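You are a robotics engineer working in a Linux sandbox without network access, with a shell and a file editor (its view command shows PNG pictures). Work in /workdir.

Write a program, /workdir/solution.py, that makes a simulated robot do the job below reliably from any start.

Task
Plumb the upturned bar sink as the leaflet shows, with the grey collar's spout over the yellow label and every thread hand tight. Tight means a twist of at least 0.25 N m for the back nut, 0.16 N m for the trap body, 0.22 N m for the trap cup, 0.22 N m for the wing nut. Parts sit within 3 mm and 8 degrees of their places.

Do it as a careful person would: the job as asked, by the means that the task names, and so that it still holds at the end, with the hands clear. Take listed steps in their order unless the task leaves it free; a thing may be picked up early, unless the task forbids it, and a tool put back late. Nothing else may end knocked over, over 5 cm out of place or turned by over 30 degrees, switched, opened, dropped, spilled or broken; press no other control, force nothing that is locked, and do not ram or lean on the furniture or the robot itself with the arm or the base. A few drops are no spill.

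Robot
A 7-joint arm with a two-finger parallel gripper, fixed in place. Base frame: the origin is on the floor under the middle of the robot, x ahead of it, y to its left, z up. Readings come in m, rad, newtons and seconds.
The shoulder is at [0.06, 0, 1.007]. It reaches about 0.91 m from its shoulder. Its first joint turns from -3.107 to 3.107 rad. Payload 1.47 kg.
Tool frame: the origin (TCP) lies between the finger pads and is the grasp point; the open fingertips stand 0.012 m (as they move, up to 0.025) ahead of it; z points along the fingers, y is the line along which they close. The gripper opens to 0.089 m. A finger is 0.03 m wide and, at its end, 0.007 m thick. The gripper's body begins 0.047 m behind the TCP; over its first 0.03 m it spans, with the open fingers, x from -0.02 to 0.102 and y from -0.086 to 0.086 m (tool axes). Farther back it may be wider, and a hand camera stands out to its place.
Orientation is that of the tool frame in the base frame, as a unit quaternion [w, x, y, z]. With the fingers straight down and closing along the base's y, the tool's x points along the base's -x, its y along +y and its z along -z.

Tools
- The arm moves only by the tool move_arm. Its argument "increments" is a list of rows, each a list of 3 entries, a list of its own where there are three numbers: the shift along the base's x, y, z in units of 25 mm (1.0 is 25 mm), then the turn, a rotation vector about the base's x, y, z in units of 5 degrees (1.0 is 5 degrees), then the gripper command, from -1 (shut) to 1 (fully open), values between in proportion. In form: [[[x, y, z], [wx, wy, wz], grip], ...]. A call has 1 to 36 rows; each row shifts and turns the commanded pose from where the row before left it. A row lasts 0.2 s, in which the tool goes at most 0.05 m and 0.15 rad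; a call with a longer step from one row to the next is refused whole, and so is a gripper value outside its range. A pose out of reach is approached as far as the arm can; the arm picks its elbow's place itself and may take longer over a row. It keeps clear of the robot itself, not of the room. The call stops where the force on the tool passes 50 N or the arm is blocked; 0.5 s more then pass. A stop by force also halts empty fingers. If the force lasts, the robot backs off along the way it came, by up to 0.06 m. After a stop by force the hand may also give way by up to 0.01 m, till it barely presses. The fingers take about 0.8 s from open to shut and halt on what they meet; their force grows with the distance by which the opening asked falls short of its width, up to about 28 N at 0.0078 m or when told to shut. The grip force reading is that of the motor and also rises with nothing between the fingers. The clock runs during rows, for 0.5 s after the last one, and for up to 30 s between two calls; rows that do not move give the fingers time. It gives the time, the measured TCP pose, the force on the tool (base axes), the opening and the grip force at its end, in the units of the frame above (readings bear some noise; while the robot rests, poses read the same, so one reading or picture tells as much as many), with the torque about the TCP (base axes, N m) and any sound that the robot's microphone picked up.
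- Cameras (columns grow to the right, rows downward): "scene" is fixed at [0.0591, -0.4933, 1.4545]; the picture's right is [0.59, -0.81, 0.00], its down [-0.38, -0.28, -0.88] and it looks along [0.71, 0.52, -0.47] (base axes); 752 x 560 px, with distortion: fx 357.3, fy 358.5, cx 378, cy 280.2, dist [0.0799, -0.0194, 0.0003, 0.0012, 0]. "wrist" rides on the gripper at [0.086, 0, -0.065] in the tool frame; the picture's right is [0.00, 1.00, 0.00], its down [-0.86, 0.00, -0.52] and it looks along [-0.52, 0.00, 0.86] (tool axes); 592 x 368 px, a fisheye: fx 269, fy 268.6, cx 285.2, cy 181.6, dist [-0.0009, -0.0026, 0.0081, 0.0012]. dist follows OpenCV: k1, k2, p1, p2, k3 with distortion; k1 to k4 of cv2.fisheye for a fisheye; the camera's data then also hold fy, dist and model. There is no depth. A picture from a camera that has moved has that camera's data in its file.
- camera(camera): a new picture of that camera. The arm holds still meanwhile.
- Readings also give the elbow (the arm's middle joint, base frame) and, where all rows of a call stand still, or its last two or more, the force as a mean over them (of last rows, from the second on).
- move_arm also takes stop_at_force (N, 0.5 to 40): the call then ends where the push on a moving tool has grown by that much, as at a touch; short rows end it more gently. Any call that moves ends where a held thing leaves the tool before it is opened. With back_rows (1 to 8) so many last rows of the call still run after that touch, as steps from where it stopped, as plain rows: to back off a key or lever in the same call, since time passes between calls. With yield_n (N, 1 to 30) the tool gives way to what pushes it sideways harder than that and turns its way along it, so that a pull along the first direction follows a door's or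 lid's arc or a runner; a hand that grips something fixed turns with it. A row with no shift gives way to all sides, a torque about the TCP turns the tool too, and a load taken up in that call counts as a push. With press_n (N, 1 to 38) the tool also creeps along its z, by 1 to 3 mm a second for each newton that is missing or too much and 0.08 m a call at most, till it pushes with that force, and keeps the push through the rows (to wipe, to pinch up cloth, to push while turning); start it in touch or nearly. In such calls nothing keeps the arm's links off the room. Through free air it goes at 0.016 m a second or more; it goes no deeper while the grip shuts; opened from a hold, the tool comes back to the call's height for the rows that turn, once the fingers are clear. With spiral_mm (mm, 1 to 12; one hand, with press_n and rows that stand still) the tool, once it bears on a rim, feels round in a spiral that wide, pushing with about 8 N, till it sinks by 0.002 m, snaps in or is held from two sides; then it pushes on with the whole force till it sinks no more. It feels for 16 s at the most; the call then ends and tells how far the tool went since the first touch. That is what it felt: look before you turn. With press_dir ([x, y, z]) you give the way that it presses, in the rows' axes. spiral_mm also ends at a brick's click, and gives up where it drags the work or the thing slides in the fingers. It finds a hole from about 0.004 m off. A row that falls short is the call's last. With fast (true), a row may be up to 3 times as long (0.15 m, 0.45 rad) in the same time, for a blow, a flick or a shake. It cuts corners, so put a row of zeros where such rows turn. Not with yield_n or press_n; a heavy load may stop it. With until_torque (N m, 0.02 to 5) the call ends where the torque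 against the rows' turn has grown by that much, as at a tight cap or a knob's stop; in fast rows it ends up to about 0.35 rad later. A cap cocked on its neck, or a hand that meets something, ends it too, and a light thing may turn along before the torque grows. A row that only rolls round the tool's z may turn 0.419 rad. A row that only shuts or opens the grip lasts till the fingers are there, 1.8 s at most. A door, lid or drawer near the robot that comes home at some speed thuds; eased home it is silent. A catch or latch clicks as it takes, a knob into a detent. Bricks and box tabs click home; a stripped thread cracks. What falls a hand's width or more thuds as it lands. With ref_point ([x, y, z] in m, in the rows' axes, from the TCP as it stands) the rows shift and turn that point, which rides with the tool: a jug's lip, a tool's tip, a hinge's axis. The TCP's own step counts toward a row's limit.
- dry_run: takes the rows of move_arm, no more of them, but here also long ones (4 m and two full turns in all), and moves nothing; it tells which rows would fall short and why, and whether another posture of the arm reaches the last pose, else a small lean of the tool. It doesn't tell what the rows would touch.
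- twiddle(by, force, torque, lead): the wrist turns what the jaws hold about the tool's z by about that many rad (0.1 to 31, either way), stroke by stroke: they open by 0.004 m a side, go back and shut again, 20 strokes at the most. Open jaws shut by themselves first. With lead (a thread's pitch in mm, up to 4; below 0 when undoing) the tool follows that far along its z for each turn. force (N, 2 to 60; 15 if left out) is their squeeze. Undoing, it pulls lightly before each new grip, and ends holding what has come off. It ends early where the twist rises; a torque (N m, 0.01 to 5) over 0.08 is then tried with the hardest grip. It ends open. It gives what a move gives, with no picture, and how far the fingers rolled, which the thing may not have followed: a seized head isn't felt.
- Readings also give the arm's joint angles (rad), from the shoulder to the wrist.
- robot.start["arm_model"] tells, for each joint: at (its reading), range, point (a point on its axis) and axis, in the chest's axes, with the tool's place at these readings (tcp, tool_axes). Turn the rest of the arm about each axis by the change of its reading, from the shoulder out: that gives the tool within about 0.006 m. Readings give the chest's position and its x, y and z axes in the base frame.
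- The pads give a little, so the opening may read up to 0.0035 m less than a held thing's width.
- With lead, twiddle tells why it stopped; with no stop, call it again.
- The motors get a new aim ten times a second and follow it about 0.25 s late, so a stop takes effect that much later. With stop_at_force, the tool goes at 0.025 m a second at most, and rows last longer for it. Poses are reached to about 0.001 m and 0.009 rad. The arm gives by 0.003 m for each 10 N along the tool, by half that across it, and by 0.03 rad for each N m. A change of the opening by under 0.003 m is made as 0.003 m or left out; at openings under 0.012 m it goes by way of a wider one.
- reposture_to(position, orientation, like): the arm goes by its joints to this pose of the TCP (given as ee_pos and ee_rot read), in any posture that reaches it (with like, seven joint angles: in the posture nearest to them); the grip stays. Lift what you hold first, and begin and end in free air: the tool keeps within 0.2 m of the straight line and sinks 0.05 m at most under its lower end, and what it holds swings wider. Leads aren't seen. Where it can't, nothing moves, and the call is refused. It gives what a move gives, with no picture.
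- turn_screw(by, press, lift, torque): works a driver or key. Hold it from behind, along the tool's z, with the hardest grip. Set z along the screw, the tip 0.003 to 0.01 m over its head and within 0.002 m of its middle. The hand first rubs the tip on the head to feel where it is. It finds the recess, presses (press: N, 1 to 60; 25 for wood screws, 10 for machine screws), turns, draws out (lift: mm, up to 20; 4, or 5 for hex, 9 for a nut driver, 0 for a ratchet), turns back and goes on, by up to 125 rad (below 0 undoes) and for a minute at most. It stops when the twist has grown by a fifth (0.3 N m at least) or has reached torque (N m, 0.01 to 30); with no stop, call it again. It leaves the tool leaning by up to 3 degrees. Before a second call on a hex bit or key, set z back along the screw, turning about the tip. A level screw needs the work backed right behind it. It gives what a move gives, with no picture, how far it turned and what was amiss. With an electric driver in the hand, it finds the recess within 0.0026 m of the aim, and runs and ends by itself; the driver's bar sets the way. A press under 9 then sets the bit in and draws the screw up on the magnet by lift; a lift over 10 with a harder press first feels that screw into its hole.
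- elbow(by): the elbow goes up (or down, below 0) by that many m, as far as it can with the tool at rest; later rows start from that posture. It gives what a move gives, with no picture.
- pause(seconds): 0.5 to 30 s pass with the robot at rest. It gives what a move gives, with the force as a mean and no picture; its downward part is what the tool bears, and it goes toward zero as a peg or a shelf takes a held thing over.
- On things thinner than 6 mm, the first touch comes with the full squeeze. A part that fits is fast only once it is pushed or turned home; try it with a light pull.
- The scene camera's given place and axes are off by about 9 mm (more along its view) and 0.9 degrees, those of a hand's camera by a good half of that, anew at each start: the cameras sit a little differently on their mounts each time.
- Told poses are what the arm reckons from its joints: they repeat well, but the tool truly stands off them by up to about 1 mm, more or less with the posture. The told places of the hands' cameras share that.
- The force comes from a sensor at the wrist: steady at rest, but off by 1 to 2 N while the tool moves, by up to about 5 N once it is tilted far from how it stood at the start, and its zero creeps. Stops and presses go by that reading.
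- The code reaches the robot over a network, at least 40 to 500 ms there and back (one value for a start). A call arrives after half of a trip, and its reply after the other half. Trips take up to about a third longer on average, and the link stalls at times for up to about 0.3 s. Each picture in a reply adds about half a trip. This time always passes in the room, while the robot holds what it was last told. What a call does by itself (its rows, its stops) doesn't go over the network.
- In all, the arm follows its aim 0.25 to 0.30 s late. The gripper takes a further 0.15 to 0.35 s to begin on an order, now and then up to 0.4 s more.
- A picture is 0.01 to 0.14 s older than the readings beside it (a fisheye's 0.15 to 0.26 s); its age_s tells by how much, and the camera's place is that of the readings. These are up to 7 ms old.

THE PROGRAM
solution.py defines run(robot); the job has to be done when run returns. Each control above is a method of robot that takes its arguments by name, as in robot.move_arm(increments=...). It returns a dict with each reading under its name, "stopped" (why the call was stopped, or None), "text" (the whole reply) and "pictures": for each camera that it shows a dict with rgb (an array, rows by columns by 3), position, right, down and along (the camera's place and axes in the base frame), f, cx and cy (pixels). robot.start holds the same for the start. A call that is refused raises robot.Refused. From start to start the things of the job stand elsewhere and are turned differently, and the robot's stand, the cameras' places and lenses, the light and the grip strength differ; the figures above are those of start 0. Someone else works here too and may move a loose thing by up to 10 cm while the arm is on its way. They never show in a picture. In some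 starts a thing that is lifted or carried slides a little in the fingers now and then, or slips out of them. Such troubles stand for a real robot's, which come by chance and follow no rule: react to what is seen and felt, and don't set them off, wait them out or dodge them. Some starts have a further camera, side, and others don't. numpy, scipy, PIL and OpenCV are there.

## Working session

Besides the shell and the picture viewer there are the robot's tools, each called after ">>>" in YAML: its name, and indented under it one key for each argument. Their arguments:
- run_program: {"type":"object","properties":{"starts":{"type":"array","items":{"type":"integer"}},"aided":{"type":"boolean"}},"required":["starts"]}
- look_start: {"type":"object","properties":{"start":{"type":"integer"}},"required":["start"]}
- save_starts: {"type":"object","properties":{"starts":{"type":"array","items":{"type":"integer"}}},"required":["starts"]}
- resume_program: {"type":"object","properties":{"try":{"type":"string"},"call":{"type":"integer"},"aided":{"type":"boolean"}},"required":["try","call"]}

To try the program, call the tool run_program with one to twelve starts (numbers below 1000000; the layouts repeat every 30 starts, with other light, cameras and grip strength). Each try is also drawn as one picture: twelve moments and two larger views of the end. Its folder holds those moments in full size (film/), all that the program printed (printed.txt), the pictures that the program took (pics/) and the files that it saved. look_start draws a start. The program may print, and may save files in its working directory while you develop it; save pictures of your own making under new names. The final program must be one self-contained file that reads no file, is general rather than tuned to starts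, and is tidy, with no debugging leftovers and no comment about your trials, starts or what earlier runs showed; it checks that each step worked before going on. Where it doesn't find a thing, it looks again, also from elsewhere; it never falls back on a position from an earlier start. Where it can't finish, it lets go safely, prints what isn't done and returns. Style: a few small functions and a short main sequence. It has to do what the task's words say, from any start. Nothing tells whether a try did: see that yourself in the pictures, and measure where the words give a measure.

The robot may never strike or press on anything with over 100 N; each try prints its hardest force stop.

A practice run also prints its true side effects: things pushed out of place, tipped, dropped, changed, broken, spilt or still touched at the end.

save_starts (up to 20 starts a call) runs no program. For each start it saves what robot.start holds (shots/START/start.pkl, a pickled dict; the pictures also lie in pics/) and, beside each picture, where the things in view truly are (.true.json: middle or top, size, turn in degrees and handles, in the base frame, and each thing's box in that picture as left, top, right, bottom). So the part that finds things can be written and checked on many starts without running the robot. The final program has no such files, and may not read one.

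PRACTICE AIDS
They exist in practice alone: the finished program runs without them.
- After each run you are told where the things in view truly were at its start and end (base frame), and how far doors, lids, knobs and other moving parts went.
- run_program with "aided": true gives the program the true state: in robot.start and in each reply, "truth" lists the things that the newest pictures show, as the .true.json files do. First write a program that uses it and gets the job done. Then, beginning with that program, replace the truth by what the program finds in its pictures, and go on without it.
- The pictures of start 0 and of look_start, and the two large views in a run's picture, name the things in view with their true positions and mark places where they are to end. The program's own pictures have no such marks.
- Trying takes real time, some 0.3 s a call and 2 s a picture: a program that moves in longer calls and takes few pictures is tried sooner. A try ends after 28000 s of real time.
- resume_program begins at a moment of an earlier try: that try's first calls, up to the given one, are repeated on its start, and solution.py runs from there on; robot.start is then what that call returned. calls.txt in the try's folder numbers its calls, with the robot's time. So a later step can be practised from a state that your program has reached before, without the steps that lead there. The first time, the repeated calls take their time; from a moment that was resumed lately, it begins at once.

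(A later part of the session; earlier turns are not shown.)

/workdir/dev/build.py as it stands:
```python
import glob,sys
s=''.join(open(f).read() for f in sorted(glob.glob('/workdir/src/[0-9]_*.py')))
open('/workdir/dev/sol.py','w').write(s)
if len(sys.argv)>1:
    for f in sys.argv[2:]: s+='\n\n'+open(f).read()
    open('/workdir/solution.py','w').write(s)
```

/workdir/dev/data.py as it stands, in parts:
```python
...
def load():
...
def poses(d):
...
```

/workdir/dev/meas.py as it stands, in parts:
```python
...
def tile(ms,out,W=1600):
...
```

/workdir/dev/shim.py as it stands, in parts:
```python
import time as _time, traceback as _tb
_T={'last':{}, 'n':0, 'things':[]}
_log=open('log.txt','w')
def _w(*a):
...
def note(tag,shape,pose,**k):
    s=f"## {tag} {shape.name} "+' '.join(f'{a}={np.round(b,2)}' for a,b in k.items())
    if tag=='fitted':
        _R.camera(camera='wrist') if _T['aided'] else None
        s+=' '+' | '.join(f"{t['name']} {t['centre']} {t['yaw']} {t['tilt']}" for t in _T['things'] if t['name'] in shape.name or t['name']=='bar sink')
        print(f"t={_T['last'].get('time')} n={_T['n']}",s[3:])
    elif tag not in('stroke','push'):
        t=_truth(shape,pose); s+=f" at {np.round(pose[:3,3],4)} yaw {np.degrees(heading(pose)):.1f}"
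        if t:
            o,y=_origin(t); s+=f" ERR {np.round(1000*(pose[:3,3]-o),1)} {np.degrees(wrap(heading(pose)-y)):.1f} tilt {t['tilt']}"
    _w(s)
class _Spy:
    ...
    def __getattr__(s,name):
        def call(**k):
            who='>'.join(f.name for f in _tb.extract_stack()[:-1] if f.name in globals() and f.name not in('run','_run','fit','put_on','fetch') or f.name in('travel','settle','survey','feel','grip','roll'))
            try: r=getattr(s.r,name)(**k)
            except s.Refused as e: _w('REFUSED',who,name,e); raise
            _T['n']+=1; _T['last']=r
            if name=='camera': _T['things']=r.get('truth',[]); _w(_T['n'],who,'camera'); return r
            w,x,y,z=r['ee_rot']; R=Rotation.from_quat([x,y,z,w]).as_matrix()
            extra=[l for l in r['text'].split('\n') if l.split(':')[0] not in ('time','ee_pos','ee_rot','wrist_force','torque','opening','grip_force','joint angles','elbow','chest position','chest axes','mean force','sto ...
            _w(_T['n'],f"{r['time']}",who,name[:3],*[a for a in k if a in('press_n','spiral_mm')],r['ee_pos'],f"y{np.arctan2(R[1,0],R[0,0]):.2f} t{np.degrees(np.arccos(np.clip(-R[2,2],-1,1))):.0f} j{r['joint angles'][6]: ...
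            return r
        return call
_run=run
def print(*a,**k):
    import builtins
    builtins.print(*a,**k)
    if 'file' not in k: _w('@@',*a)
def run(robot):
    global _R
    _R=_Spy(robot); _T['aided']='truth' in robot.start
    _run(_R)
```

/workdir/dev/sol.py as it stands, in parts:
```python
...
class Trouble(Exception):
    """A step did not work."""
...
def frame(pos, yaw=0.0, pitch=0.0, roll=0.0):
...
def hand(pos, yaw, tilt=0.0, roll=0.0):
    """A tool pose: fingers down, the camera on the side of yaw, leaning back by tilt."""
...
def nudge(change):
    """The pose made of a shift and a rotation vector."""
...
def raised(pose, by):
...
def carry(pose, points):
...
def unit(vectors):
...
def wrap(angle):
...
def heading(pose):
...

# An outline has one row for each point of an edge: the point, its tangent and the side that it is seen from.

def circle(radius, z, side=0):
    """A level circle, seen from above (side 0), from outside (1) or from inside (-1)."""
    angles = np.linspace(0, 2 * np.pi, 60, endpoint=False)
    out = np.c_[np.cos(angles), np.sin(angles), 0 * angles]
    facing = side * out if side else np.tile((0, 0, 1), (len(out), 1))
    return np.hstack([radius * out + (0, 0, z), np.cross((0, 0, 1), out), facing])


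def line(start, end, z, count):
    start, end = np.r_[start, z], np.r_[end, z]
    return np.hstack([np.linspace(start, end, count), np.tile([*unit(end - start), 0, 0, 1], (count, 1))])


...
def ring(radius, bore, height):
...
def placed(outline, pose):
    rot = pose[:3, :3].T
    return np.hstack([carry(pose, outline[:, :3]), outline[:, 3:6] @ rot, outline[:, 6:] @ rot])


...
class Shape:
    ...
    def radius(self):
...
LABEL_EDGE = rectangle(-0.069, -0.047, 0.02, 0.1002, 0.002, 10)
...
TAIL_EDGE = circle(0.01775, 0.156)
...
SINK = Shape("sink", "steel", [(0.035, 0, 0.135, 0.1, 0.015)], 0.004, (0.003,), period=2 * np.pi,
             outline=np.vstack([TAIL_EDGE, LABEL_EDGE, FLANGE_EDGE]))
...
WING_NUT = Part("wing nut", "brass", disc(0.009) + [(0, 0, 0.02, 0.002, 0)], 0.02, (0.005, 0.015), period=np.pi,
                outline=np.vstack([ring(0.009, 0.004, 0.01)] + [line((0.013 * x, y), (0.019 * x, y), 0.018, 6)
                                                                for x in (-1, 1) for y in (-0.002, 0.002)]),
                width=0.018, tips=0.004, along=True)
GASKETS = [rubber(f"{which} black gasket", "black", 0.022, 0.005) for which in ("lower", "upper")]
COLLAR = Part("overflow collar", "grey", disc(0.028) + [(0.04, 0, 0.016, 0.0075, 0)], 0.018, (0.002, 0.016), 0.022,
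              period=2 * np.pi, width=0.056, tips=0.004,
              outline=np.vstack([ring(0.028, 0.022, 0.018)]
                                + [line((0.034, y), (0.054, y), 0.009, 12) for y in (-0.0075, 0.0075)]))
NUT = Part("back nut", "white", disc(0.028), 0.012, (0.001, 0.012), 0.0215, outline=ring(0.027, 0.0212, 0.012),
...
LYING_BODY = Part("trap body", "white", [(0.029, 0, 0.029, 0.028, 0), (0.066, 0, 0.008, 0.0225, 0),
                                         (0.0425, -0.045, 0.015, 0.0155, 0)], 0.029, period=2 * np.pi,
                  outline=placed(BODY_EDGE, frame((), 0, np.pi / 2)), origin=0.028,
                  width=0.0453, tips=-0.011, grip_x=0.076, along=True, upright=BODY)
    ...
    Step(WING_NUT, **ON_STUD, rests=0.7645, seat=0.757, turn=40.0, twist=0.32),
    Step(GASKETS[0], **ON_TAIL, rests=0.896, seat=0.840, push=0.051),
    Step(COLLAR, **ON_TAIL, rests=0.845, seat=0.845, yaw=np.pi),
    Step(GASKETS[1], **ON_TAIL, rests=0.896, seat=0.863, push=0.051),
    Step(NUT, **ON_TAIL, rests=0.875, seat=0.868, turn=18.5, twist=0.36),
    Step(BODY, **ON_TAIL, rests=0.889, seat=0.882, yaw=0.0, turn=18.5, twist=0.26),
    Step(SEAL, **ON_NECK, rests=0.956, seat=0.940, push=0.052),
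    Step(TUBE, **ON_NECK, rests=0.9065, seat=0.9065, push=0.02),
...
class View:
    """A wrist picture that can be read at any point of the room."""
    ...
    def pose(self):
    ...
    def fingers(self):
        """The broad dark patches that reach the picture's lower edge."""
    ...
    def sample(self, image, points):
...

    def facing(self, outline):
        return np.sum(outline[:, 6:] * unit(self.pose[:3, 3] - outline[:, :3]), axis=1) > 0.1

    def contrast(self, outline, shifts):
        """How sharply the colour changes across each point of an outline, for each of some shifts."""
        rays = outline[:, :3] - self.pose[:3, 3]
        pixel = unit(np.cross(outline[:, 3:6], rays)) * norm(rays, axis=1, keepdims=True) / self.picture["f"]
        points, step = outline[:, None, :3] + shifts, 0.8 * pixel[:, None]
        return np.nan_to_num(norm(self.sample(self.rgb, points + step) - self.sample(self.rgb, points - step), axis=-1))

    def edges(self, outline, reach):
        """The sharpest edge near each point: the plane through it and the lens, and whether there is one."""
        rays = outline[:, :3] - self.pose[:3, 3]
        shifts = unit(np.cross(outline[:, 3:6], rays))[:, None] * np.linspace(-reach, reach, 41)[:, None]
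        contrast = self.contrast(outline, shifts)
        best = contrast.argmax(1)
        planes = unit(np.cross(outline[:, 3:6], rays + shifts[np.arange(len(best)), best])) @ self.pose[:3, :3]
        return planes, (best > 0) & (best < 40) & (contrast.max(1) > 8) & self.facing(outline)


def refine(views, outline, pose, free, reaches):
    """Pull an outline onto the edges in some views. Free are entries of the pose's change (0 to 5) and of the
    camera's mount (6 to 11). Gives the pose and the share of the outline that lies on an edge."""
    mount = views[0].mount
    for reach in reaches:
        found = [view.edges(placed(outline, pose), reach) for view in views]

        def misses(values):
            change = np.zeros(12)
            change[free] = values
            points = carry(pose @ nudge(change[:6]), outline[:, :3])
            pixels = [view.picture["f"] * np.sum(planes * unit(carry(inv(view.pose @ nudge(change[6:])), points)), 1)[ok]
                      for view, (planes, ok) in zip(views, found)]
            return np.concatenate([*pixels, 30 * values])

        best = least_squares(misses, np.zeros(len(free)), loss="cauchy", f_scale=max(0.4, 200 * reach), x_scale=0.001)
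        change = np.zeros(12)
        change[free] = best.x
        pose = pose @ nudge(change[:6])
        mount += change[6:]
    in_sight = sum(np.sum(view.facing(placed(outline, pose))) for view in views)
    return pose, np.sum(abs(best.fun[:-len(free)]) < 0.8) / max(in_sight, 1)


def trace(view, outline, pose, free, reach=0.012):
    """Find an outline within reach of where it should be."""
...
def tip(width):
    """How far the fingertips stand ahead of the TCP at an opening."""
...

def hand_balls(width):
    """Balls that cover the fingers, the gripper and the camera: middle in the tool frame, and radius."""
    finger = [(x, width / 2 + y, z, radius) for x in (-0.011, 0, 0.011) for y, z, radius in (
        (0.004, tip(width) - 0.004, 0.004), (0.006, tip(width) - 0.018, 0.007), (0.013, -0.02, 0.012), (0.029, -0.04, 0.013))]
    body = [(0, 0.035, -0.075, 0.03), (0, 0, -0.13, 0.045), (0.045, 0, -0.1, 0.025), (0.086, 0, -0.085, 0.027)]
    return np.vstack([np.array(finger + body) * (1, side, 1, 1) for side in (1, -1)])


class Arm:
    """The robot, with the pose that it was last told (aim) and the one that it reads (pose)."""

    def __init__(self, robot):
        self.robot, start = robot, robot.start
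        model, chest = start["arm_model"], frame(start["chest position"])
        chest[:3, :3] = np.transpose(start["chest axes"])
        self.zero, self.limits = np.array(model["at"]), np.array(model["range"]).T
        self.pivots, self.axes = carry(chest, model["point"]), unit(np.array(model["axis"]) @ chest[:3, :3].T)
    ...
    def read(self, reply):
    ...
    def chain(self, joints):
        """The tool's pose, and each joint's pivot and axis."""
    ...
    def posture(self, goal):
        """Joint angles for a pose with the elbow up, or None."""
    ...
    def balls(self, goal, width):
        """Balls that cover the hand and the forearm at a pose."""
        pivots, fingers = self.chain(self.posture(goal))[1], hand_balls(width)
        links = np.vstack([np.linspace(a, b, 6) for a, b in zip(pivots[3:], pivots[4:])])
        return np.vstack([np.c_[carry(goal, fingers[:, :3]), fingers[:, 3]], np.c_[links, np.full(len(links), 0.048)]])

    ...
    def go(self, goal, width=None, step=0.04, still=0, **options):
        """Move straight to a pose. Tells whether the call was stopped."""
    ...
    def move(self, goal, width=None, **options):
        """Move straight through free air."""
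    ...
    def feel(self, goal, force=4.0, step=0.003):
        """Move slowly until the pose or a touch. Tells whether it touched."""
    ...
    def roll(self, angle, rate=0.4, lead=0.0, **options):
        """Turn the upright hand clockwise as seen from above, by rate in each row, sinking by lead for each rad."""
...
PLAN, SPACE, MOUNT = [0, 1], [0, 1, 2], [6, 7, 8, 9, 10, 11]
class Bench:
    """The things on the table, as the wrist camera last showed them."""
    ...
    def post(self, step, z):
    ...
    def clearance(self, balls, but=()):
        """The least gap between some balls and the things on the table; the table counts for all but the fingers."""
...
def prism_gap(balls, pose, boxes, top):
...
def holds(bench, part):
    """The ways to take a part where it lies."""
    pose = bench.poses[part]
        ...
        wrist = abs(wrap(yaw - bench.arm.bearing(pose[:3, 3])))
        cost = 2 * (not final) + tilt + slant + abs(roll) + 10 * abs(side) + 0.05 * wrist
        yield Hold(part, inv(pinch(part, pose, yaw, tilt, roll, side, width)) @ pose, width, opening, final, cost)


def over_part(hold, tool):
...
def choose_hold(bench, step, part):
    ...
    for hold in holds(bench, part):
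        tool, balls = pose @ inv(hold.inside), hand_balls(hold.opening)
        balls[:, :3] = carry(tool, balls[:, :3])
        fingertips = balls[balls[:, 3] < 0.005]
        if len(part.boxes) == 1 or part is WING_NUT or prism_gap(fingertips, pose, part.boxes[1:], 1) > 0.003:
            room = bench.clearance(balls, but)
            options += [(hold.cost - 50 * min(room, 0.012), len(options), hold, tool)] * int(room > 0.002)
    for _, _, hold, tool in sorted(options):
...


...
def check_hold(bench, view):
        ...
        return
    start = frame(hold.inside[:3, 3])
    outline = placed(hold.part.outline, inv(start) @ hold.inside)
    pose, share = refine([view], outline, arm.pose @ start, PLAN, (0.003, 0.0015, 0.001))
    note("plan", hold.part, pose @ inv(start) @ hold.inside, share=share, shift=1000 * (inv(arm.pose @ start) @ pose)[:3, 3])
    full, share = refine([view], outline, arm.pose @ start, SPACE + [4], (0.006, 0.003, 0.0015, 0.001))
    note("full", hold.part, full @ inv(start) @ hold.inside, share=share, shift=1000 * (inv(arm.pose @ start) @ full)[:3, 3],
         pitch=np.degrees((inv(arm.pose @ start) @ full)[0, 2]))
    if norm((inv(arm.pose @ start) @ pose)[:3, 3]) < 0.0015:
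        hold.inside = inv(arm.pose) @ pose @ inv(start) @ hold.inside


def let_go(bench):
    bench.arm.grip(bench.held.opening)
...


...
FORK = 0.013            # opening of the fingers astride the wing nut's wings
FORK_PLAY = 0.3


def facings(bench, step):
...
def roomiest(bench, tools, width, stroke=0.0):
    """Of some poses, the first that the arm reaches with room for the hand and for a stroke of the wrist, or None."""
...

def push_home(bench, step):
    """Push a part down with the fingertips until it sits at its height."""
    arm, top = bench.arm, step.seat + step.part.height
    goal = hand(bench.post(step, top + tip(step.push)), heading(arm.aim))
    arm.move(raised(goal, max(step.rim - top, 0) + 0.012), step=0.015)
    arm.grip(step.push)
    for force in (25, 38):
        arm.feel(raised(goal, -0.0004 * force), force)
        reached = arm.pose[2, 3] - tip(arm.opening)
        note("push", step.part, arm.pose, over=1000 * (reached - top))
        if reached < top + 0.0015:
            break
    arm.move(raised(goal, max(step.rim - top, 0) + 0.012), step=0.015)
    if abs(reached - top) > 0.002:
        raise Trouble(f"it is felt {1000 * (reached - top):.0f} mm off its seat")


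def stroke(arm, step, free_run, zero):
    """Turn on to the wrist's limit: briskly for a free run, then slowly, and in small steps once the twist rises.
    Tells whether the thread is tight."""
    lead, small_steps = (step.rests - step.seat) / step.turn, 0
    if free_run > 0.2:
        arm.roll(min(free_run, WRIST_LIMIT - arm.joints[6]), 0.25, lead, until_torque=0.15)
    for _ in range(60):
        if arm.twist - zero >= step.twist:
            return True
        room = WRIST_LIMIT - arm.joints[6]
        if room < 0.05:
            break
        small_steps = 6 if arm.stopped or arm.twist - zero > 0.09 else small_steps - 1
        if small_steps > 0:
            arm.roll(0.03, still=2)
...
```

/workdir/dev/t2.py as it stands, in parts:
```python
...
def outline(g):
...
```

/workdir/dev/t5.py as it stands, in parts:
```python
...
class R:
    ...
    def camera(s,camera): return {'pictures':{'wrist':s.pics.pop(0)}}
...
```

View /tmp/a.png

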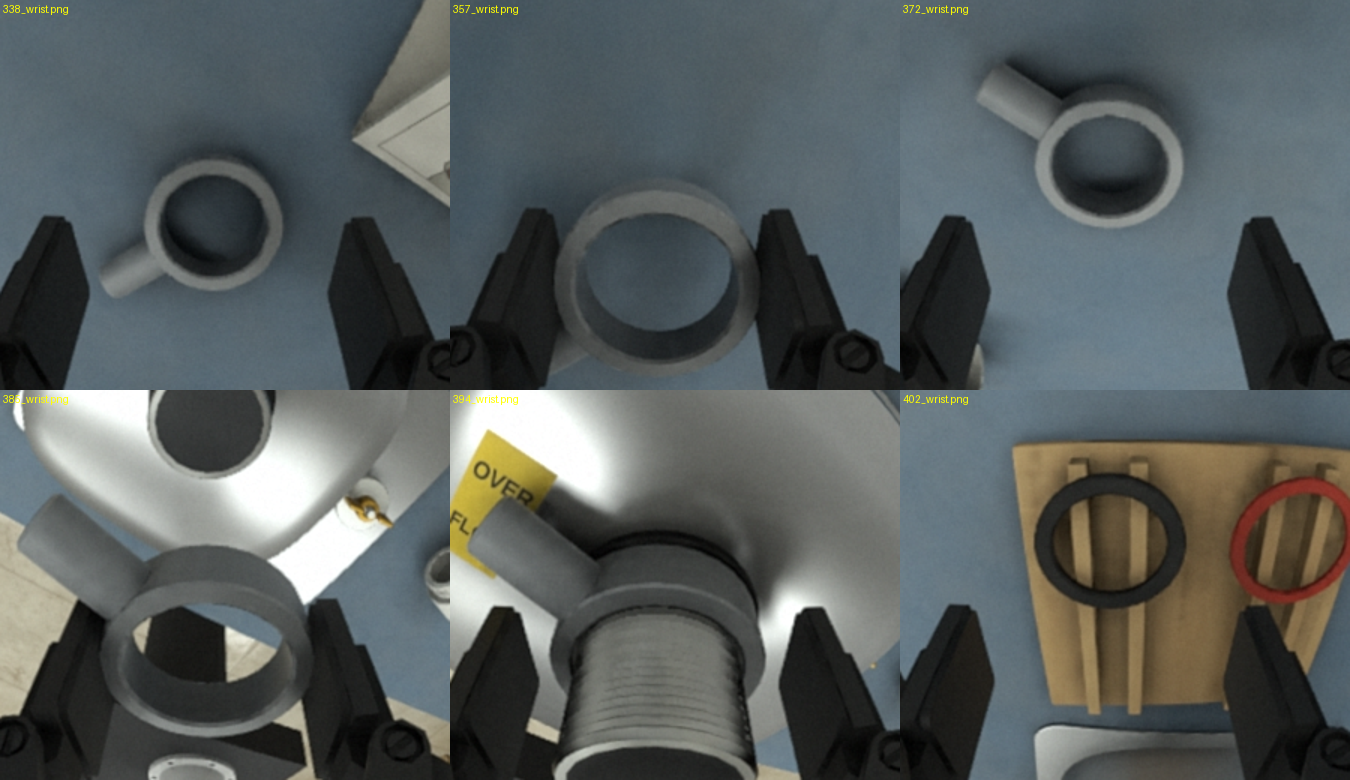

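```bash
cd /workdir; python3 - <<'E'
import re
def sub(f,a,b,n=1):
    s=open(f).read(); assert s.count(a)>=1,(f,a); open(f,'w').write(s.replace(a,b) if n==0 else s.replace(a,b,n))
f='src/1_model.py'
sub(f,"# An outline has one row for each point of an edge: the point, its tangent and the side that it is seen from.",
"# An outline has one row for each point of an edge: the point, its tangent, the side that it is seen from\n# and, where the point lies on the axis of a rod, the rod's radius.")
sub(f,"np.cross((0, 0, 1), out), facing])","np.cross((0, 0, 1), out), facing, 0 * out[:, :1]])")
sub(f,"np.tile([*unit(end - start), 0, 0, 1], (count, 1))])","""np.tile([*unit(end - start), 0, 0, 1, 0], (count, 1))])


def rod(start, end, radius, count):
    axis = unit(np.subtract(end, start))
    return np.array([[*point, *(side * axis), 0, 0, 0, radius] for point in np.linspace(start, end, count) for side in (1, -1)])""")
sub(f,"outline[:, 6:] @ rot])","outline[:, 6:9] @ rot, outline[:, 9:]])")
sub(f,"""np.vstack([ring(0.028, 0.022, 0.018)]
                                + [line((0.034, y), (0.054, y), 0.009, 12) for y in (-0.0075, 0.0075)]))""",
"""np.vstack([ring(0.028, 0.022, 0.018), rod((0.034, 0, 0.009), (0.054, 0, 0.009), 0.0075, 15)]))""")
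sub(f,"seat=0.840, push=0.051","seat=0.840, push=0.048"); sub(f,"seat=0.863, push=0.051","seat=0.863, push=0.048")
sub(f,"seat=0.940, push=0.052","seat=0.940, push=0.051")
f='src/2_sight.py'
s=open(f).read()
a=s.index("    def facing(self, outline):"); b=s.index("def refine(")
s=s[:a]+'''    def facing(self, outline):
        return (np.sum(outline[:, 6:9] * unit(self.pose[:3, 3] - outline[:, :3]), axis=1) > 0.1) | (outline[:, 9] > 0)

    def rays(self, outline):
        """The ray from the lens to each point of an outline, and the direction across the edge there."""
        rays = outline[:, :3] - self.pose[:3, 3]
        across = unit(np.cross(outline[:, 3:6], rays))
        return rays + across * outline[:, 9:], across

    def contrast(self, outline, shifts):
        """How sharply the colour changes across each point of an outline, for each of some shifts."""
        rays, across = self.rays(outline)
        points = self.pose[:3, 3] + rays[:, None] + shifts
        step = 0.8 * (across * norm(rays, axis=1, keepdims=True) / self.picture["f"])[:, None]
        return np.nan_to_num(norm(self.sample(self.rgb, points + step) - self.sample(self.rgb, points - step), axis=-1))

    def edges(self, outline, reach):
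        """The sharpest edge near each point: the plane through it and the lens, and whether there is one."""
        rays, across = self.rays(outline)
        shifts = across[:, None] * np.linspace(-reach, reach, 41)[:, None]
        contrast = self.contrast(outline, shifts)
        best = contrast.argmax(1)
        planes = unit(np.cross(outline[:, 3:6], rays + shifts[np.arange(len(best)), best])) @ self.pose[:3, :3]
        return planes, (best > 0) & (best < 40) & (contrast.max(1) > 8) & self.facing(outline)


'''+s[b:]
s=s.replace('''            pixels = [view.picture["f"] * np.sum(planes * unit(carry(inv(view.pose @ nudge(change[6:])), points)), 1)[ok]
                      for view, (planes, ok) in zip(views, found)]
''','''            pixels = []
            for view, (planes, ok) in zip(views, found):
                seen = carry(inv(view.pose @ nudge(change[6:])), points)
                pixels.append((view.picture["f"] * (np.sum(planes * seen, 1) + outline[:, 9]) / norm(seen, axis=1))[ok])
''')
open(f,'w').write(s)
E
python3 dev/build.py
cat > dev/off.py <<'E'
# offline access to the pictures of a run
import sys,glob,json,pickle,os
sys.path.insert(0,'/workdir/dev')
from sol import *
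import sol
from PIL import Image,ImageDraw
sol.note=lambda *a,**k:None
def pic(f):
    d=json.load(open(f[:-3]+'json')); d['rgb']=np.array(Image.open(f).convert('RGB')); return d
def pics(run): return [f for f in sorted(glob.glob(f'/workdir/runs/{run}/pics/*_wrist.png'),key=lambda f:int(os.path.basename(f).split('_')[0])) if '/000_' not in f]
def project(view,points):
    seen,l=carry(inv(view.pose),points),view.picture
    r=np.hypot(seen[...,0],seen[...,1])+1e-9; a=np.arctan2(r,seen[...,2]); s=a*np.polyval([*l['dist'][::-1],1.0],a**2)/r
    return np.c_[l['f']*s*seen[...,0]+l['cx'],l['fy']*s*seen[...,1]+l['cy']]
def draw(view,outs,crop=None,k=3,text='',size=200):
    px=[project(view,view.pose[:3,3]+view.rays(o[view.facing(o)])[0]) for o in outs]
    if crop is None:
        c=(px[0].min(0)+px[0].max(0))/2; crop=(int(c[0]-size/2),int(c[1]-size/2),int(c[0]+size/2),int(c[1]+size/2))
    m=Image.fromarray(view.picture['rgb']).crop(crop); m=m.resize((int(m.width*k),int(m.height*k)),Image.BICUBIC); d=ImageDraw.Draw(m)
    for p,c in zip(px,('red','lime','cyan','yellow')):
        for x,y in (p+0.5-crop[:2])*k: d.ellipse((x-1,y-1,x+1,y+1),fill=c)
    d.text((3,3),text,fill='yellow'); return m
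def save(ims,cols,out='/tmp/a.png'):
    w=max(m.width for m in ims);h=max(m.height for m in ims)
    W=Image.new('RGB',(w*cols,h*((len(ims)+cols-1)//cols)))
    for i,m in enumerate(ims): W.paste(m,(w*(i%cols),h*(i//cols)))
    W.save(out)
E
cat > /tmp/t.py <<'E'
import sys; sys.path.insert(0,'/workdir/dev')
from off import *
F=pics('029_start80'); mount=np.zeros(6)
V=[View(pic(f),mount) for f in F[7:13]]
sink=frame((0.5153,0.2397,0.74),np.radians(-97))
sink,_=refine(V,np.vstack([TAIL_EDGE,LABEL_EDGE]),sink,PLAN+[5]+MOUNT,(0.01,0.005))
sink,sh=refine(V,SINK.outline,sink,PLAN+[5]+MOUNT,(0.004,0.002,0.0012)); print(mount,sh)
ims=[]
for n,p,y in ((338,(0.7373,0.4094,0.74),153),(372,(0.6299,-0.1784,0.74),48),(385,(0.4731,0.2128,0.9406),77),(394,(0.5153,0.2397,0.845),77)):
    v=View(pic(f'/workdir/runs/029_start80/pics/{n}_wrist.png'),mount)
    for r in (0.007,0.0075,0.008,0.0085):
        o=np.vstack([ring(0.028,0.022,0.018),rod((0.034,0,0.009),(0.054,0,0.009),r,15)])
        q,sh=trace(v,o,frame(p,np.radians(y+4)),[0,1,5],0.004); print(n,r,np.round(1000*(q[:3,3]-p),1),round(np.degrees(heading(q))-y,1),round(sh,2))
        if r==0.0075: ims.append(draw(v,[placed(o,q)],size=220,k=2.5))
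save(ims,2)
E
python3 /tmp/t.py
```

```text
[ 0.00287813  0.00811087  0.00675382  0.00212501  0.00064877 -0.00255999] 0.7166666666666667
338 0.007 [ 0. -0.  0.] 2.4 0.75
338 0.0075 [ 0. -0.  0.] 1.8 0.74
338 0.008 [-0.  0.  0.] 0.9 0.73
338 0.0085 [-0.  0.  0.] 0.5 0.78
372 0.007 [-0.   0.1  0. ] 2.0 0.67
372 0.0075 [-0. -0.  0.] 1.6 0.6
372 0.008 [-0.  -0.1  0. ] -1.1 0.59
372 0.0085 [-0. -0.  0.] -0.3 0.71
385 0.007 [ 0.7 -0.3  0. ] 1.5 0.4
385 0.0075 [0.2 1.  0. ] -0.4 0.37
385 0.008 [ 0.7 -0.3  0. ] -0.9 0.41
385 0.0085 [1.3 1.1 0. ] -0.0 0.36
394 0.007 [0.1 0.  0. ] 2.4 0.39
394 0.0075 [0.2 0.  0. ] 1.4 0.38
394 0.008 [ 0.2 -0.   0. ] 0.6 0.38
394 0.0085 [0.3 0.  0. ] -0.3 0.5
```

View /tmp/a.png

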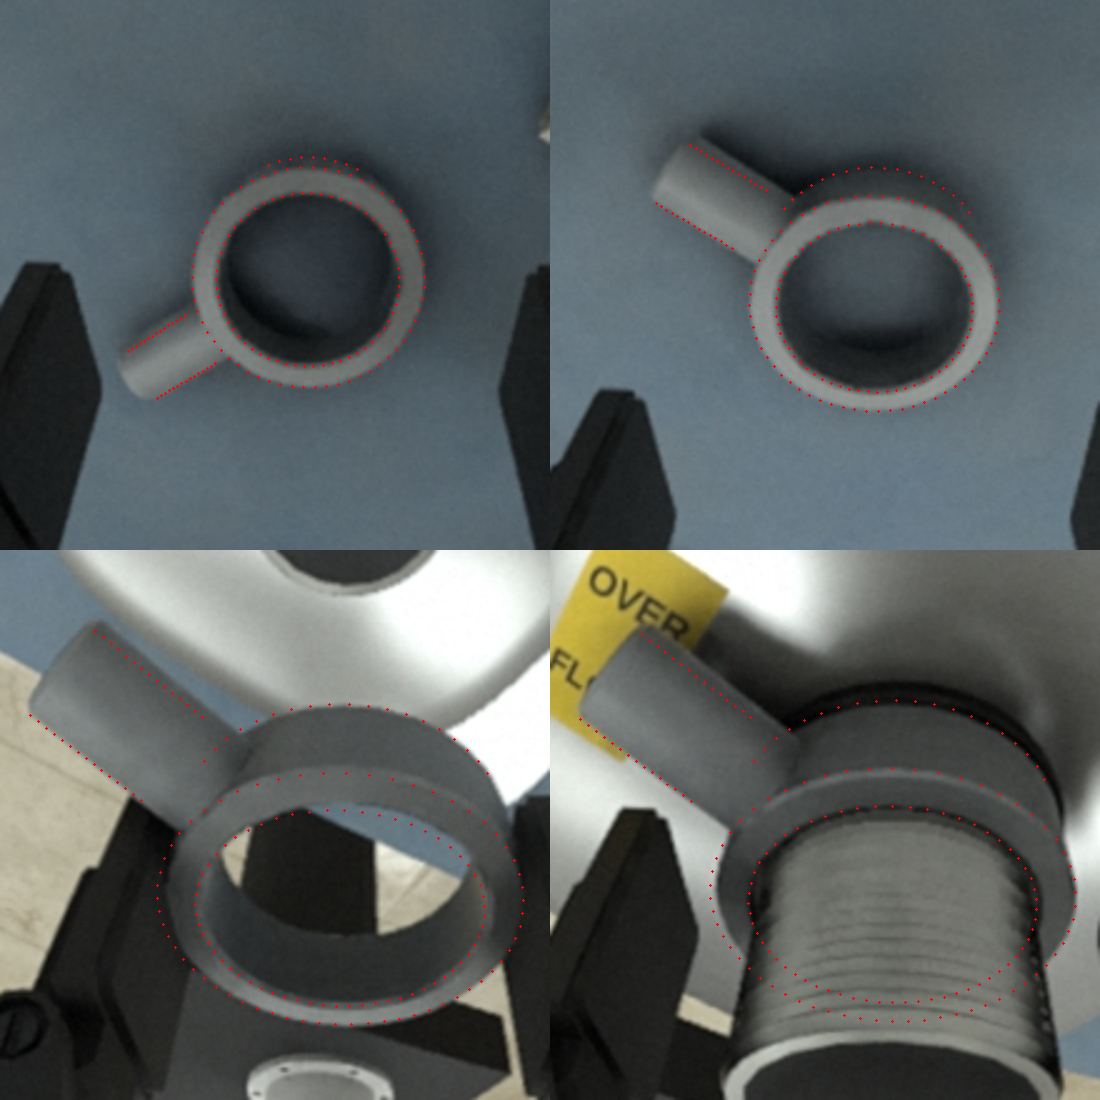

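```bash
cd /workdir; cat > dev/ed.py <<'E'
def sub(f,a,b):
    f='/workdir/'+f; s=open(f).read(); assert s.count(a)==1,(f,a,s.count(a)); open(f,'w').write(s.replace(a,b))
def between(f,a,b,new):
    f='/workdir/'+f; s=open(f).read(); i=s.index(a); j=s.index(b,i+1) if b else len(s); open(f,'w').write(s[:i]+new+s[j:])
E
cd dev; python3 - <<'E'
from ed import *
sub('src/1_model.py',"(0.054, 0, 0.009), 0.0075, 15)","(0.054, 0, 0.009), 0.0085, 15)")
sub('src/1_model.py',"[(0.04, 0, 0.016, 0.0075, 0)]","[(0.04, 0, 0.016, 0.0085, 0)]")
between('src/6_fit.py',"def push_home(","def stroke(",'''def push_home(bench, step):
    """Push a part down with the fingertips until it is felt on its seat. A rubber ring is first levelled on the rim,
    and is pushed from other sides if it sticks."""
    arm, part, facing = bench.arm, step.part, heading(bench.arm.aim)
    top, wide = step.seat + part.height, step.push + 0.012
    clear = max(step.rim, top) + 0.015
    arm.move(raised(arm.aim, clear + tip(step.push) - arm.aim[2, 3]), step=0.015)
    for turn, force in RING_PUSHES if part.soft else [(0, 25), (0, 38)]:
        sides = [hand(bench.post(step, top + tip(step.push)), facing + turn - flip) for flip in (0, np.pi)]
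        goal = roomiest(bench, sorted(sides, key=lambda side: abs(wrap(heading(side) - facing))), step.push)
        if goal is None:
            continue
        arm.roll(arm.posture(goal)[6] - arm.joints[6])
        if part.soft:
            arm.move(raised(goal, clear - top), step.push - 0.006, still=2)
            arm.feel(raised(goal, step.rim - top + 0.001))
        arm.move(raised(goal, step.rim - top + 0.005 if part.soft else clear - top), step.push, still=2)
        if not arm.feel(raised(goal, 0.003), force) or not part.soft:
            arm.feel(raised(goal, -0.0004 * force - 0.002), force + 10 * part.soft)
        over = arm.pose[2, 3] - tip(arm.opening) - top
        note("push", part, arm.pose, over=1000 * over)
        if arm.go(raised(goal, clear - top), wide, step=0.015):
            arm.move(raised(goal, clear - top), step=0.015)
        if abs(over) < 0.0018:
            return
        if over < 0:
            raise Trouble("it is not on its post")
    raise Trouble("it does not go down to its seat")


''')
sub('src/6_fit.py',"FORK_PLAY = 0.3\n","FORK_PLAY = 0.3\nRING_PUSHES = [(1.57, 6), (0, 6), (0.8, 10), (-0.8, 10), (1.57, 18), (0, 25)]      # turn of the hand, force\n")
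sub('src/5_pick.py',"""        tool, balls = pose @ inv(hold.inside), hand_balls(hold.opening)
        balls[:, :3] = carry(tool, balls[:, :3])
        fingertips = balls[balls[:, 3] < 0.005]
        if len(part.boxes) == 1 or part is WING_NUT or prism_gap(fingertips, pose, part.boxes[1:], 1) > 0.003:
            room = bench.clearance(balls, but)
""","""        tool = pose @ inv(hold.inside)
        fingertips = np.vstack([hand_balls(width, tool) for width in (hold.opening, hold.width)])
        fingertips = fingertips[fingertips[:, 3] < 0.005]
        if len(part.boxes) == 1 or part is WING_NUT or prism_gap(fingertips, pose, part.boxes[1:], 1) > 0.003:
            room = bench.clearance(hand_balls(hold.opening, tool), but)
""")
sub('src/5_pick.py',"10 * abs(side) + 0.05 * wrist\n","10 * abs(side) + 0.05 * wrist\n        if part is COLLAR:\n            cost += 0.2 * abs(np.sin(yaw - heading(pose)))\n")
between('src/3_arm.py',"def hand_balls(","class Arm:",'''def hand_balls(width, tool):
    """Balls that cover the fingers, the gripper and the camera at a tool pose, each as its middle and radius."""
    finger = [(x, width / 2 + y, z, radius) for x in (-0.011, 0, 0.011) for y, z, radius in (
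        (0.004, tip(width) - 0.004, 0.004), (0.006, tip(width) - 0.018, 0.007), (0.013, -0.02, 0.012), (0.029, -0.04, 0.013))]
    body = [(0, 0.035, -0.075, 0.03), (0, 0, -0.13, 0.045), (0.045, 0, -0.1, 0.025), (0.086, 0, -0.085, 0.027)]
    balls = np.vstack([np.array(finger + body) * (1, side, 1, 1) for side in (1, -1)])
    return np.c_[carry(tool, balls[:, :3]), balls[:, 3]]


''')
sub('src/3_arm.py',"pivots, fingers = self.chain(self.posture(goal))[1], hand_balls(width)","pivots = self.chain(self.posture(goal))[1]")
sub('src/3_arm.py',"np.vstack([np.c_[carry(goal, fingers[:, :3]), fingers[:, 3]], np.c_[links","np.vstack([hand_balls(width, goal), np.c_[links")
between('src/5_pick.py',"    start = frame(hold.inside[:3, 3])\n","def let_go(",'''    start = frame(hold.inside[:3, 3])
    outline = placed(hold.part.outline, inv(start) @ hold.inside)
    pose, share = refine([view], outline, arm.pose @ start, PLAN + [5] * (hold.part is COLLAR), (0.003, 0.0015, 0.001))
    note("plan", hold.part, pose @ inv(start) @ hold.inside, share=share, shift=1000 * (inv(arm.pose @ start) @ pose)[:3, 3])
    if hold.part is COLLAR:
        hold.inside = inv(arm.pose) @ frame(carry(arm.pose, start[:3, 3]) - pose[:3, 3]) @ pose @ inv(start) @ hold.inside


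''')
s=open('shim.py').read()
s=s.replace("if name=='camera': _T['things']=r.get('truth',[]); _w(_T['n'],who,'camera'); return r",
"""if name=='camera':
                _T['things']=r.get('truth',[]); _w(_T['n'],who,'camera')
                b=_T.get('bench'); h=b and b.held
                _T['meta'].append(dict(n=_T['n'],who=who,truth=_T['things'],mount=b and b.mount.copy(),pose=b and b.arm.pose.copy(),opening=b and b.arm.opening,white=b and b.white_point,
                    held=h and (h.part.name,h.part is LYING_BODY,h.inside.copy()),poses=b and {(k.name+('_lying' if k is LYING_BODY else '')):v.copy() for k,v in b.poses.items()}))
                import pickle; pickle.dump(_T['meta'],open('meta.pkl','wb'))
                return r
            _T['time']=r['time']""")
s=s.replace("_T={'last':{},","_T={'meta':[], 'last':{},").replace("_T['last'].get('time')","_T.get('time')")
s=s.replace("_run=run\n","""_run=run
_init=Bench.__init__
def _i(s,arm): _init(s,arm); _T['bench']=s
Bench.__init__=_i
_pick=pick_up
def pick_up(bench,step,part):
    _pick(bench,step,part)
    if _T['aided']: _R.camera(camera='wrist'); note('took',bench.held.part,bench.arm.pose@bench.held.inside)
""")
open('shim.py','w').write(s)
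E
cd ..; python3 dev/build.py x dev/shim.py; cd dev; grep -n hand_balls *.py | grep -v sol.py; time python3 t6.py 0 1 2 3 4 5 6 7 | cut -c1-250
```

```text
t7.py:9:    balls=hand_balls(0.071); balls[:,:3]=carry(tool,balls[:,:3])
{0: [0.97, 0.13, -1.82], 2: [0.77, 0.16, -1.64], 3: [0.9, 0.2, -1.5], 7: [0.86, 0.25, -1.59], 8: [0.85, 0.12, -1.43], 11: [0.92, 0.1, -1.48], 15: [0.94, 0.0, -1.48], 17: [0.86, 0.17, -1.88], 21: [0.95, 0.19, -1.36], 25: [0.96, 0.22, -1.76], 28: [0.97
0 wash/0/11>8 disc/0/17>13 nut/0/13>1 gask/0/5>16 coll/0/23>13 gask/0/42>16 nut*/15/67 trap body FAIL seal/0/82>7 tube/0/43>12 cup/0/79>27 3
1 wash/0/11>8 disc/0/71>13 nut/0/74>1 gask/0/5>16 coll*/36/26 gask/0/41>16 nut*/5/31 trap body FAIL seal/0/82>7 tube/0/63>12 cup*/5/101 5
2 wash/0/11>8 disc/0/31>13 nut/0/37>1 gask/0/5>16 coll*/5/52 gask/0/41>16 nut/0/36>14 trap body FAIL seal/0/82>7 tube/0/46>12 cup/0/33>27 3
3 wash/0/11>8 disc/0/66>13 nut/0/19>1 gask/0/6>16 coll*/10/46 gask/0/41>16 nut/0/17>14 trap body FAIL seal/0/82>7 tube/0/64>12 cup/0/102>27 3
4 wash/0/10>8 disc/0/31>13 nut*/36/12 gask/0/5>16 coll*/5/25 gask/0/41>16 nut*/5/31 trap body FAIL seal/0/82>7 tube/0/75>12 cup/0/102>27 3
5 wash/0/10>8 disc/0/60>13 nut/0/19>1 gask/0/5>16 coll/0/49>13 gask/0/42>16 nut*/15/69 trap body FAIL seal/0/82>7 tube/0/69>12 cup/0/67>27 3
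6 wash/0/10>8 disc/0/36>13 nut/0/17>1 gask/0/4>16 coll*/10/40 gask/0/40>16 nut/0/50>14 trap body FAIL seal/0/82>7 tube/0/23>12 cup/0/17>27 2
7 wash/0/11>8 disc/0/22>13 nut/0/74>1 gask/0/5>16 coll*/10/48 gask/0/41>16 nut/0/51>14 trap body FAIL seal/0/82>7 tube/0/38>12 cup/0/102>27 2
real	0m24.418s
user	0m24.222s
sys	0m0.228s
```

```bash
cd /workdir/dev; cat t6.py; sed -n 1,40p ../src/5_pick.py | tail -15
```

```text
# offline planner check on all layouts, from truth
import sys,pickle,time
from lay import things
from sol import *
import sol
sol.note=lambda *a,**k:None
from data import load,poses as dposes
LEAF={s%30:dposes(d)['waste leaflet'] for s,d in load().items()}
def u2(a): return np.array([np.cos(a),np.sin(a)])
class R:
    def __init__(s,st): s.start=st
def setup(s):
    st=pickle.load(open(f'/workdir/shots/{s}/start.pkl','rb')); b=Bench(Arm(R(st))); g=0
    for t in things(s):
        c=np.array(t['centre'][:2]); y=np.radians(t['yaw']); n=t['name']
        if n=='bar sink': b.poses[SINK]=frame((*(c-0.035*u2(y)),TABLE),y)
        elif n=='overflow collar': b.poses[COLLAR]=frame((*(c+0.014*u2(y)),TABLE),y+np.pi)
        elif n=='trap body': b.poses[LYING_BODY]=frame((*(c-0.016*u2(y)-0.037*u2(y+np.pi/2)),TABLE+0.028),y+np.pi/2)
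        elif n=='black gasket': b.poses[GASKETS[g]]=frame((*c,RAILS)); g+=1; rails=y
        elif n!='seal rest':
            p=next(p for p in SEARCH_ORDER if p.name==n); b.poses[p]=frame((*c,RAILS if p in(WASHER,SEAL) else TABLE),y*bool(p.period))
    b.poses[REST]=frame((*np.mean([b.poses[p][:2,3] for p in (SEAL,GASKETS[0],GASKETS[1])]+[b.poses[SEAL][:2,3]+0.076*u2(rails)],0),TABLE),rails)
    if s in LEAF: q=LEAF[s]; b.poses[LEAFLET]=frame((*(q[:2]-0.085*u2(q[2]+np.pi/2)),TABLE),q[2])
    else: b.poses[LEAFLET]=frame((0.95,0.2,TABLE),-np.pi/2)
    return b
if __name__=='__main__':
  print({k:np.round(v,2).tolist() for k,v in LEAF.items()})
  for s in map(int,sys.argv[1:]):
    b=setup(s); t=time.time(); o=[]
    for st in STEPS:
        p=b.form(st.part)
        if p is None: o.append('-'); continue
        try:
            h=choose_hold(b,st,p); tool=b.poses[p]@inv(h.inside)
            room=b.clearance(b.arm.balls(tool,h.opening),(p,REST))
            o.append(f"{p.name.split()[-1][:4]}{'' if h.final else '*'}{'W' if h.width==COLLAR_WALL else ''}/{np.degrees(np.arccos(min(1,-tool[2,2]))):.0f}/{room*1000:.0f}")
            if h.final and p is st.part:
                a=approach(b,st,h); o[-1]+=f">{b.clearance(b.arm.balls(raised(a,0.005),h.opening))*1000:.0f}"
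        except Trouble as e: o.append(p.name+' FAIL')
        del b.poses[p]; b.stack.append(([(st.post,0,0,0,st.part.radius)],st.seat+st.part.height))
    print(s,*o,round(time.time()-t),flush=True)
        tool = inv(self.inside)
        facing = tool[:2, 0] + tool[:2, 2]
        return frame(pos, yaw - np.arctan2(facing[1], facing[0])) @ tool


def pinch(part, pose, yaw, tilt, roll, side, width):
    """The tool pose that puts the fingertips at a part's flanks, just clear of the table."""
    edge = min(0.015, 0.0025 / max(np.sin(tilt), 0.01))
    point = carry(pose, (part.grip_x, 0, part.tips)) + side * np.array([-np.sin(yaw), np.cos(yaw), 0])
    point[2] = max(point[2], TABLE + 0.0015 + edge * np.sin(tilt))
    return hand(point, yaw, tilt, roll) @ frame((0.015 - edge, 0, -tip(width - part.soft * part.squeeze)))


def directions(bench, part):
    """Yaws of the hand that suit a part, each with how far it is off the best one."""
```

```bash
cd /workdir/dev; python3 - <<'E'
from ed import *
sub('src/5_pick.py',"part.boxes[1:], 1)","part.boxes[-1:], 1)")
E
cd ..; python3 dev/build.py x dev/shim.py; cd dev; (python3 t6.py $(seq 0 14) > /tmp/p1 & python3 t6.py $(seq 15 29) > /tmp/p2; wait); tail -qn +2 /tmp/p1 /tmp/p2 | cut -c1-170
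```

```text
0 wash/0/11>8 disc/0/17>13 nut/0/13>1 gask/0/5>16 coll/0/23>13 gask/0/42>16 nut*/15/67 body*/0/16 seal/0/82>7 tube/0/43>12 cup/0/79>27 3
1 wash/0/11>8 disc/0/71>13 nut/0/74>1 gask/0/5>16 coll*/36/26 gask/0/41>16 nut*/5/31 body/0/86 seal/0/82>7 tube/0/63>12 cup*/5/101 5
2 wash/0/11>8 disc/0/31>13 nut/0/37>1 gask/0/5>16 coll*/5/52 gask/0/41>16 nut/0/36>14 body/0/13 seal/0/82>7 tube/0/46>12 cup/0/33>27 3
3 wash/0/11>8 disc/0/66>13 nut/0/19>1 gask/0/6>16 coll*/10/46 gask/0/41>16 nut/0/17>14 body/0/13 seal/0/82>7 tube/0/64>12 cup/0/102>27 3
4 wash/0/10>8 disc/0/31>13 nut*/36/12 gask/0/5>16 coll*/5/25 gask/0/41>16 nut*/5/31 body/0/27 seal/0/82>7 tube/0/75>12 cup/0/102>27 3
5 wash/0/10>8 disc/0/60>13 nut/0/19>1 gask/0/5>16 coll/0/49>13 gask/0/42>16 nut*/15/69 body/0/86 seal/0/82>7 tube/0/69>12 cup/0/67>27 3
6 wash/0/10>8 disc/0/36>13 nut/0/17>1 gask/0/4>16 coll*/10/40 gask/0/40>16 nut/0/50>14 body/0/48 seal/0/82>7 tube/0/23>12 cup/0/17>27 2
7 wash/0/11>8 disc/0/22>13 nut/0/74>1 gask/0/5>16 coll*/10/48 gask/0/41>16 nut/0/51>14 body/0/39 seal/0/82>7 tube/0/38>12 cup/0/102>27 2
8 wash/0/10>8 disc/0/29>13 nut/0/53>1 gask/0/6>16 coll/0/36>13 gask/0/42>16 nut*/22/59 body/0/14 seal/0/82>7 tube/0/79>12 cup/0/67>27 3
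9 wash/0/11>8 disc/0/71>13 nut/0/74>1 gask/0/5>16 coll*/5/71 gask/0/41>16 nut/0/69>14 body/0/31 seal/0/82>7 tube/0/61>12 cup/0/47>27 2
10 wash/0/11>8 disc/0/19>13 nut/0/74>1 gask/0/5>16 coll/0/42>13 gask/0/41>16 nut*/22/67 body/0/49 seal/0/82>7 tube/0/39>12 cup/0/102>27 3
11 wash/0/11>8 disc/0/16>13 nut/0/13>1 gask/0/5>16 coll/0/25>13 gask/0/41>16 nut*/10/45 body/0/32 seal/0/82>7 tube/0/74>12 cup/0/102>27 3
12 wash/0/11>8 disc/0/36>13 nut*/10/4 gask/0/5>16 coll/0/28>13 gask/0/42>16 nut/0/65>14 body/0/23 seal/0/77>7 tube/0/59>12 cup/0/102>27 2
13 wash/0/10>8 disc/0/67>13 nut/0/74>1 gask/0/5>16 coll*/10/64 gask/0/41>16 nut*/5/69 body/0/63 seal/0/82>7 tube/0/125>12 cup/0/89>27 3
14 wash/0/11>8 disc/0/43>13 nut/0/42>1 gask/0/5>16 coll*/36/28 gask/0/42>16 nut*/5/46 body/0/33 seal/0/82>7 tube/0/125>12 cup/0/64>27 4
15 wash/0/11>8 disc/0/17>13 nut/0/49>1 gask/0/5>16 coll*/5/63 gask/0/42>16 nut*/22/67 body/0/79 seal/0/82>7 tube/0/51>12 cup/0/84>27 3
16 wash/0/10>8 disc/0/13>13 nut/0/47>1 gask/0/5>16 coll/0/53>13 gask/0/41>16 nut*/22/67 body/0/86 seal/0/82>7 tube/0/98>12 cup/0/102>27 3
17 wash/0/11>8 disc/0/23>13 nut/0/13>1 gask/0/5>16 coll/0/56>13 gask/0/41>16 nut*/5/69 body/0/86 seal/0/82>7 tube/0/56>12 cup/0/15>27 3
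18 wash/0/10>8 disc/0/56>13 nut*/5/27 gask/0/5>16 coll*/15/32 gask/0/41>16 nut*/42/15 body/0/55 seal/0/82>7 tube*/22/76 cup/0/102>27 5
19 wash/0/10>8 disc/0/27>13 nut/0/39>1 gask/0/5>16 coll*/22/43 gask/0/41>16 nut*/10/53 body/0/80 seal/0/82>7 tube/0/54>12 cup/0/102>27 4
20 wash/0/11>8 disc/0/39>13 nut*/10/10 gask/0/5>16 coll*/22/59 gask/0/41>16 nut*/48/47 body/0/34 seal/0/82>7 tube/0/84>12 cup/0/70>27 5
21 wash/0/11>8 disc/0/25>13 nut/0/23>1 gask/0/5>16 coll*/48/43 gask/0/41>16 nut*/5/37 body/0/68 seal/0/82>7 tube*/22/74 cup/0/102>27 6
22 wash/0/10>8 disc/0/24>13 nut/0/16>1 gask/0/5>16 coll*/15/45 gask/0/28>16 nut*/42/54 body/0/17 seal/0/82>7 tube/0/77>12 cup/0/73>27 4
23 wash/0/10>8 disc/0/22>13 nut/0/4>1 gask/0/5>16 coll/0/36>13 gask/0/41>16 nut/0/31>14 body/0/25 seal/0/82>7 tube/0/125>12 cup/0/80>27 2
24 wash/0/11>8 disc/0/14>13 nut/0/24>1 gask/0/5>16 coll*/5/68 gask/0/41>16 nut*/29/64 body/7/10 seal/0/82>7 tube/0/71>12 cup/0/102>27 3
25 wash/0/10>8 disc/0/27>13 nut/0/31>1 gask/0/5>16 coll*/15/22 gask/0/40>16 nut*/22/31 body/15/73 seal/10/78>5 tube/0/55>12 cup/0/36>27 3
26 wash/0/10>8 disc/0/27>13 nut/0/69>1 gask/0/5>16 coll*/29/63 gask/0/42>16 nut*/29/35 body/0/40 seal/5/69>6 tube/0/74>12 cup/0/102>27 5
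27 - disc/0/27>13 nut/0/23>1 gask/0/5>16 coll*W/42/4 gask/0/41>16 nut*/29/64 body/0/78 seal/0/82>7 tube/0/44>12 cup/0/100>27 6
28 wash/0/11>8 disc/0/71>13 nut/0/17>1 gask/0/5>16 coll*/5/31 gask/0/42>16 nut*/22/41 body/0/86 seal/5/82>6 tube/0/46>12 cup*/5/73 3
29 wash/0/10>8 disc/0/27>13 nut/0/5>1 gask/0/5>16 coll*/36/59 gask/0/41>16 nut*/15/47 body/0/31 seal/0/82>7 tube/0/87>12 cup/0/102>27 4
```

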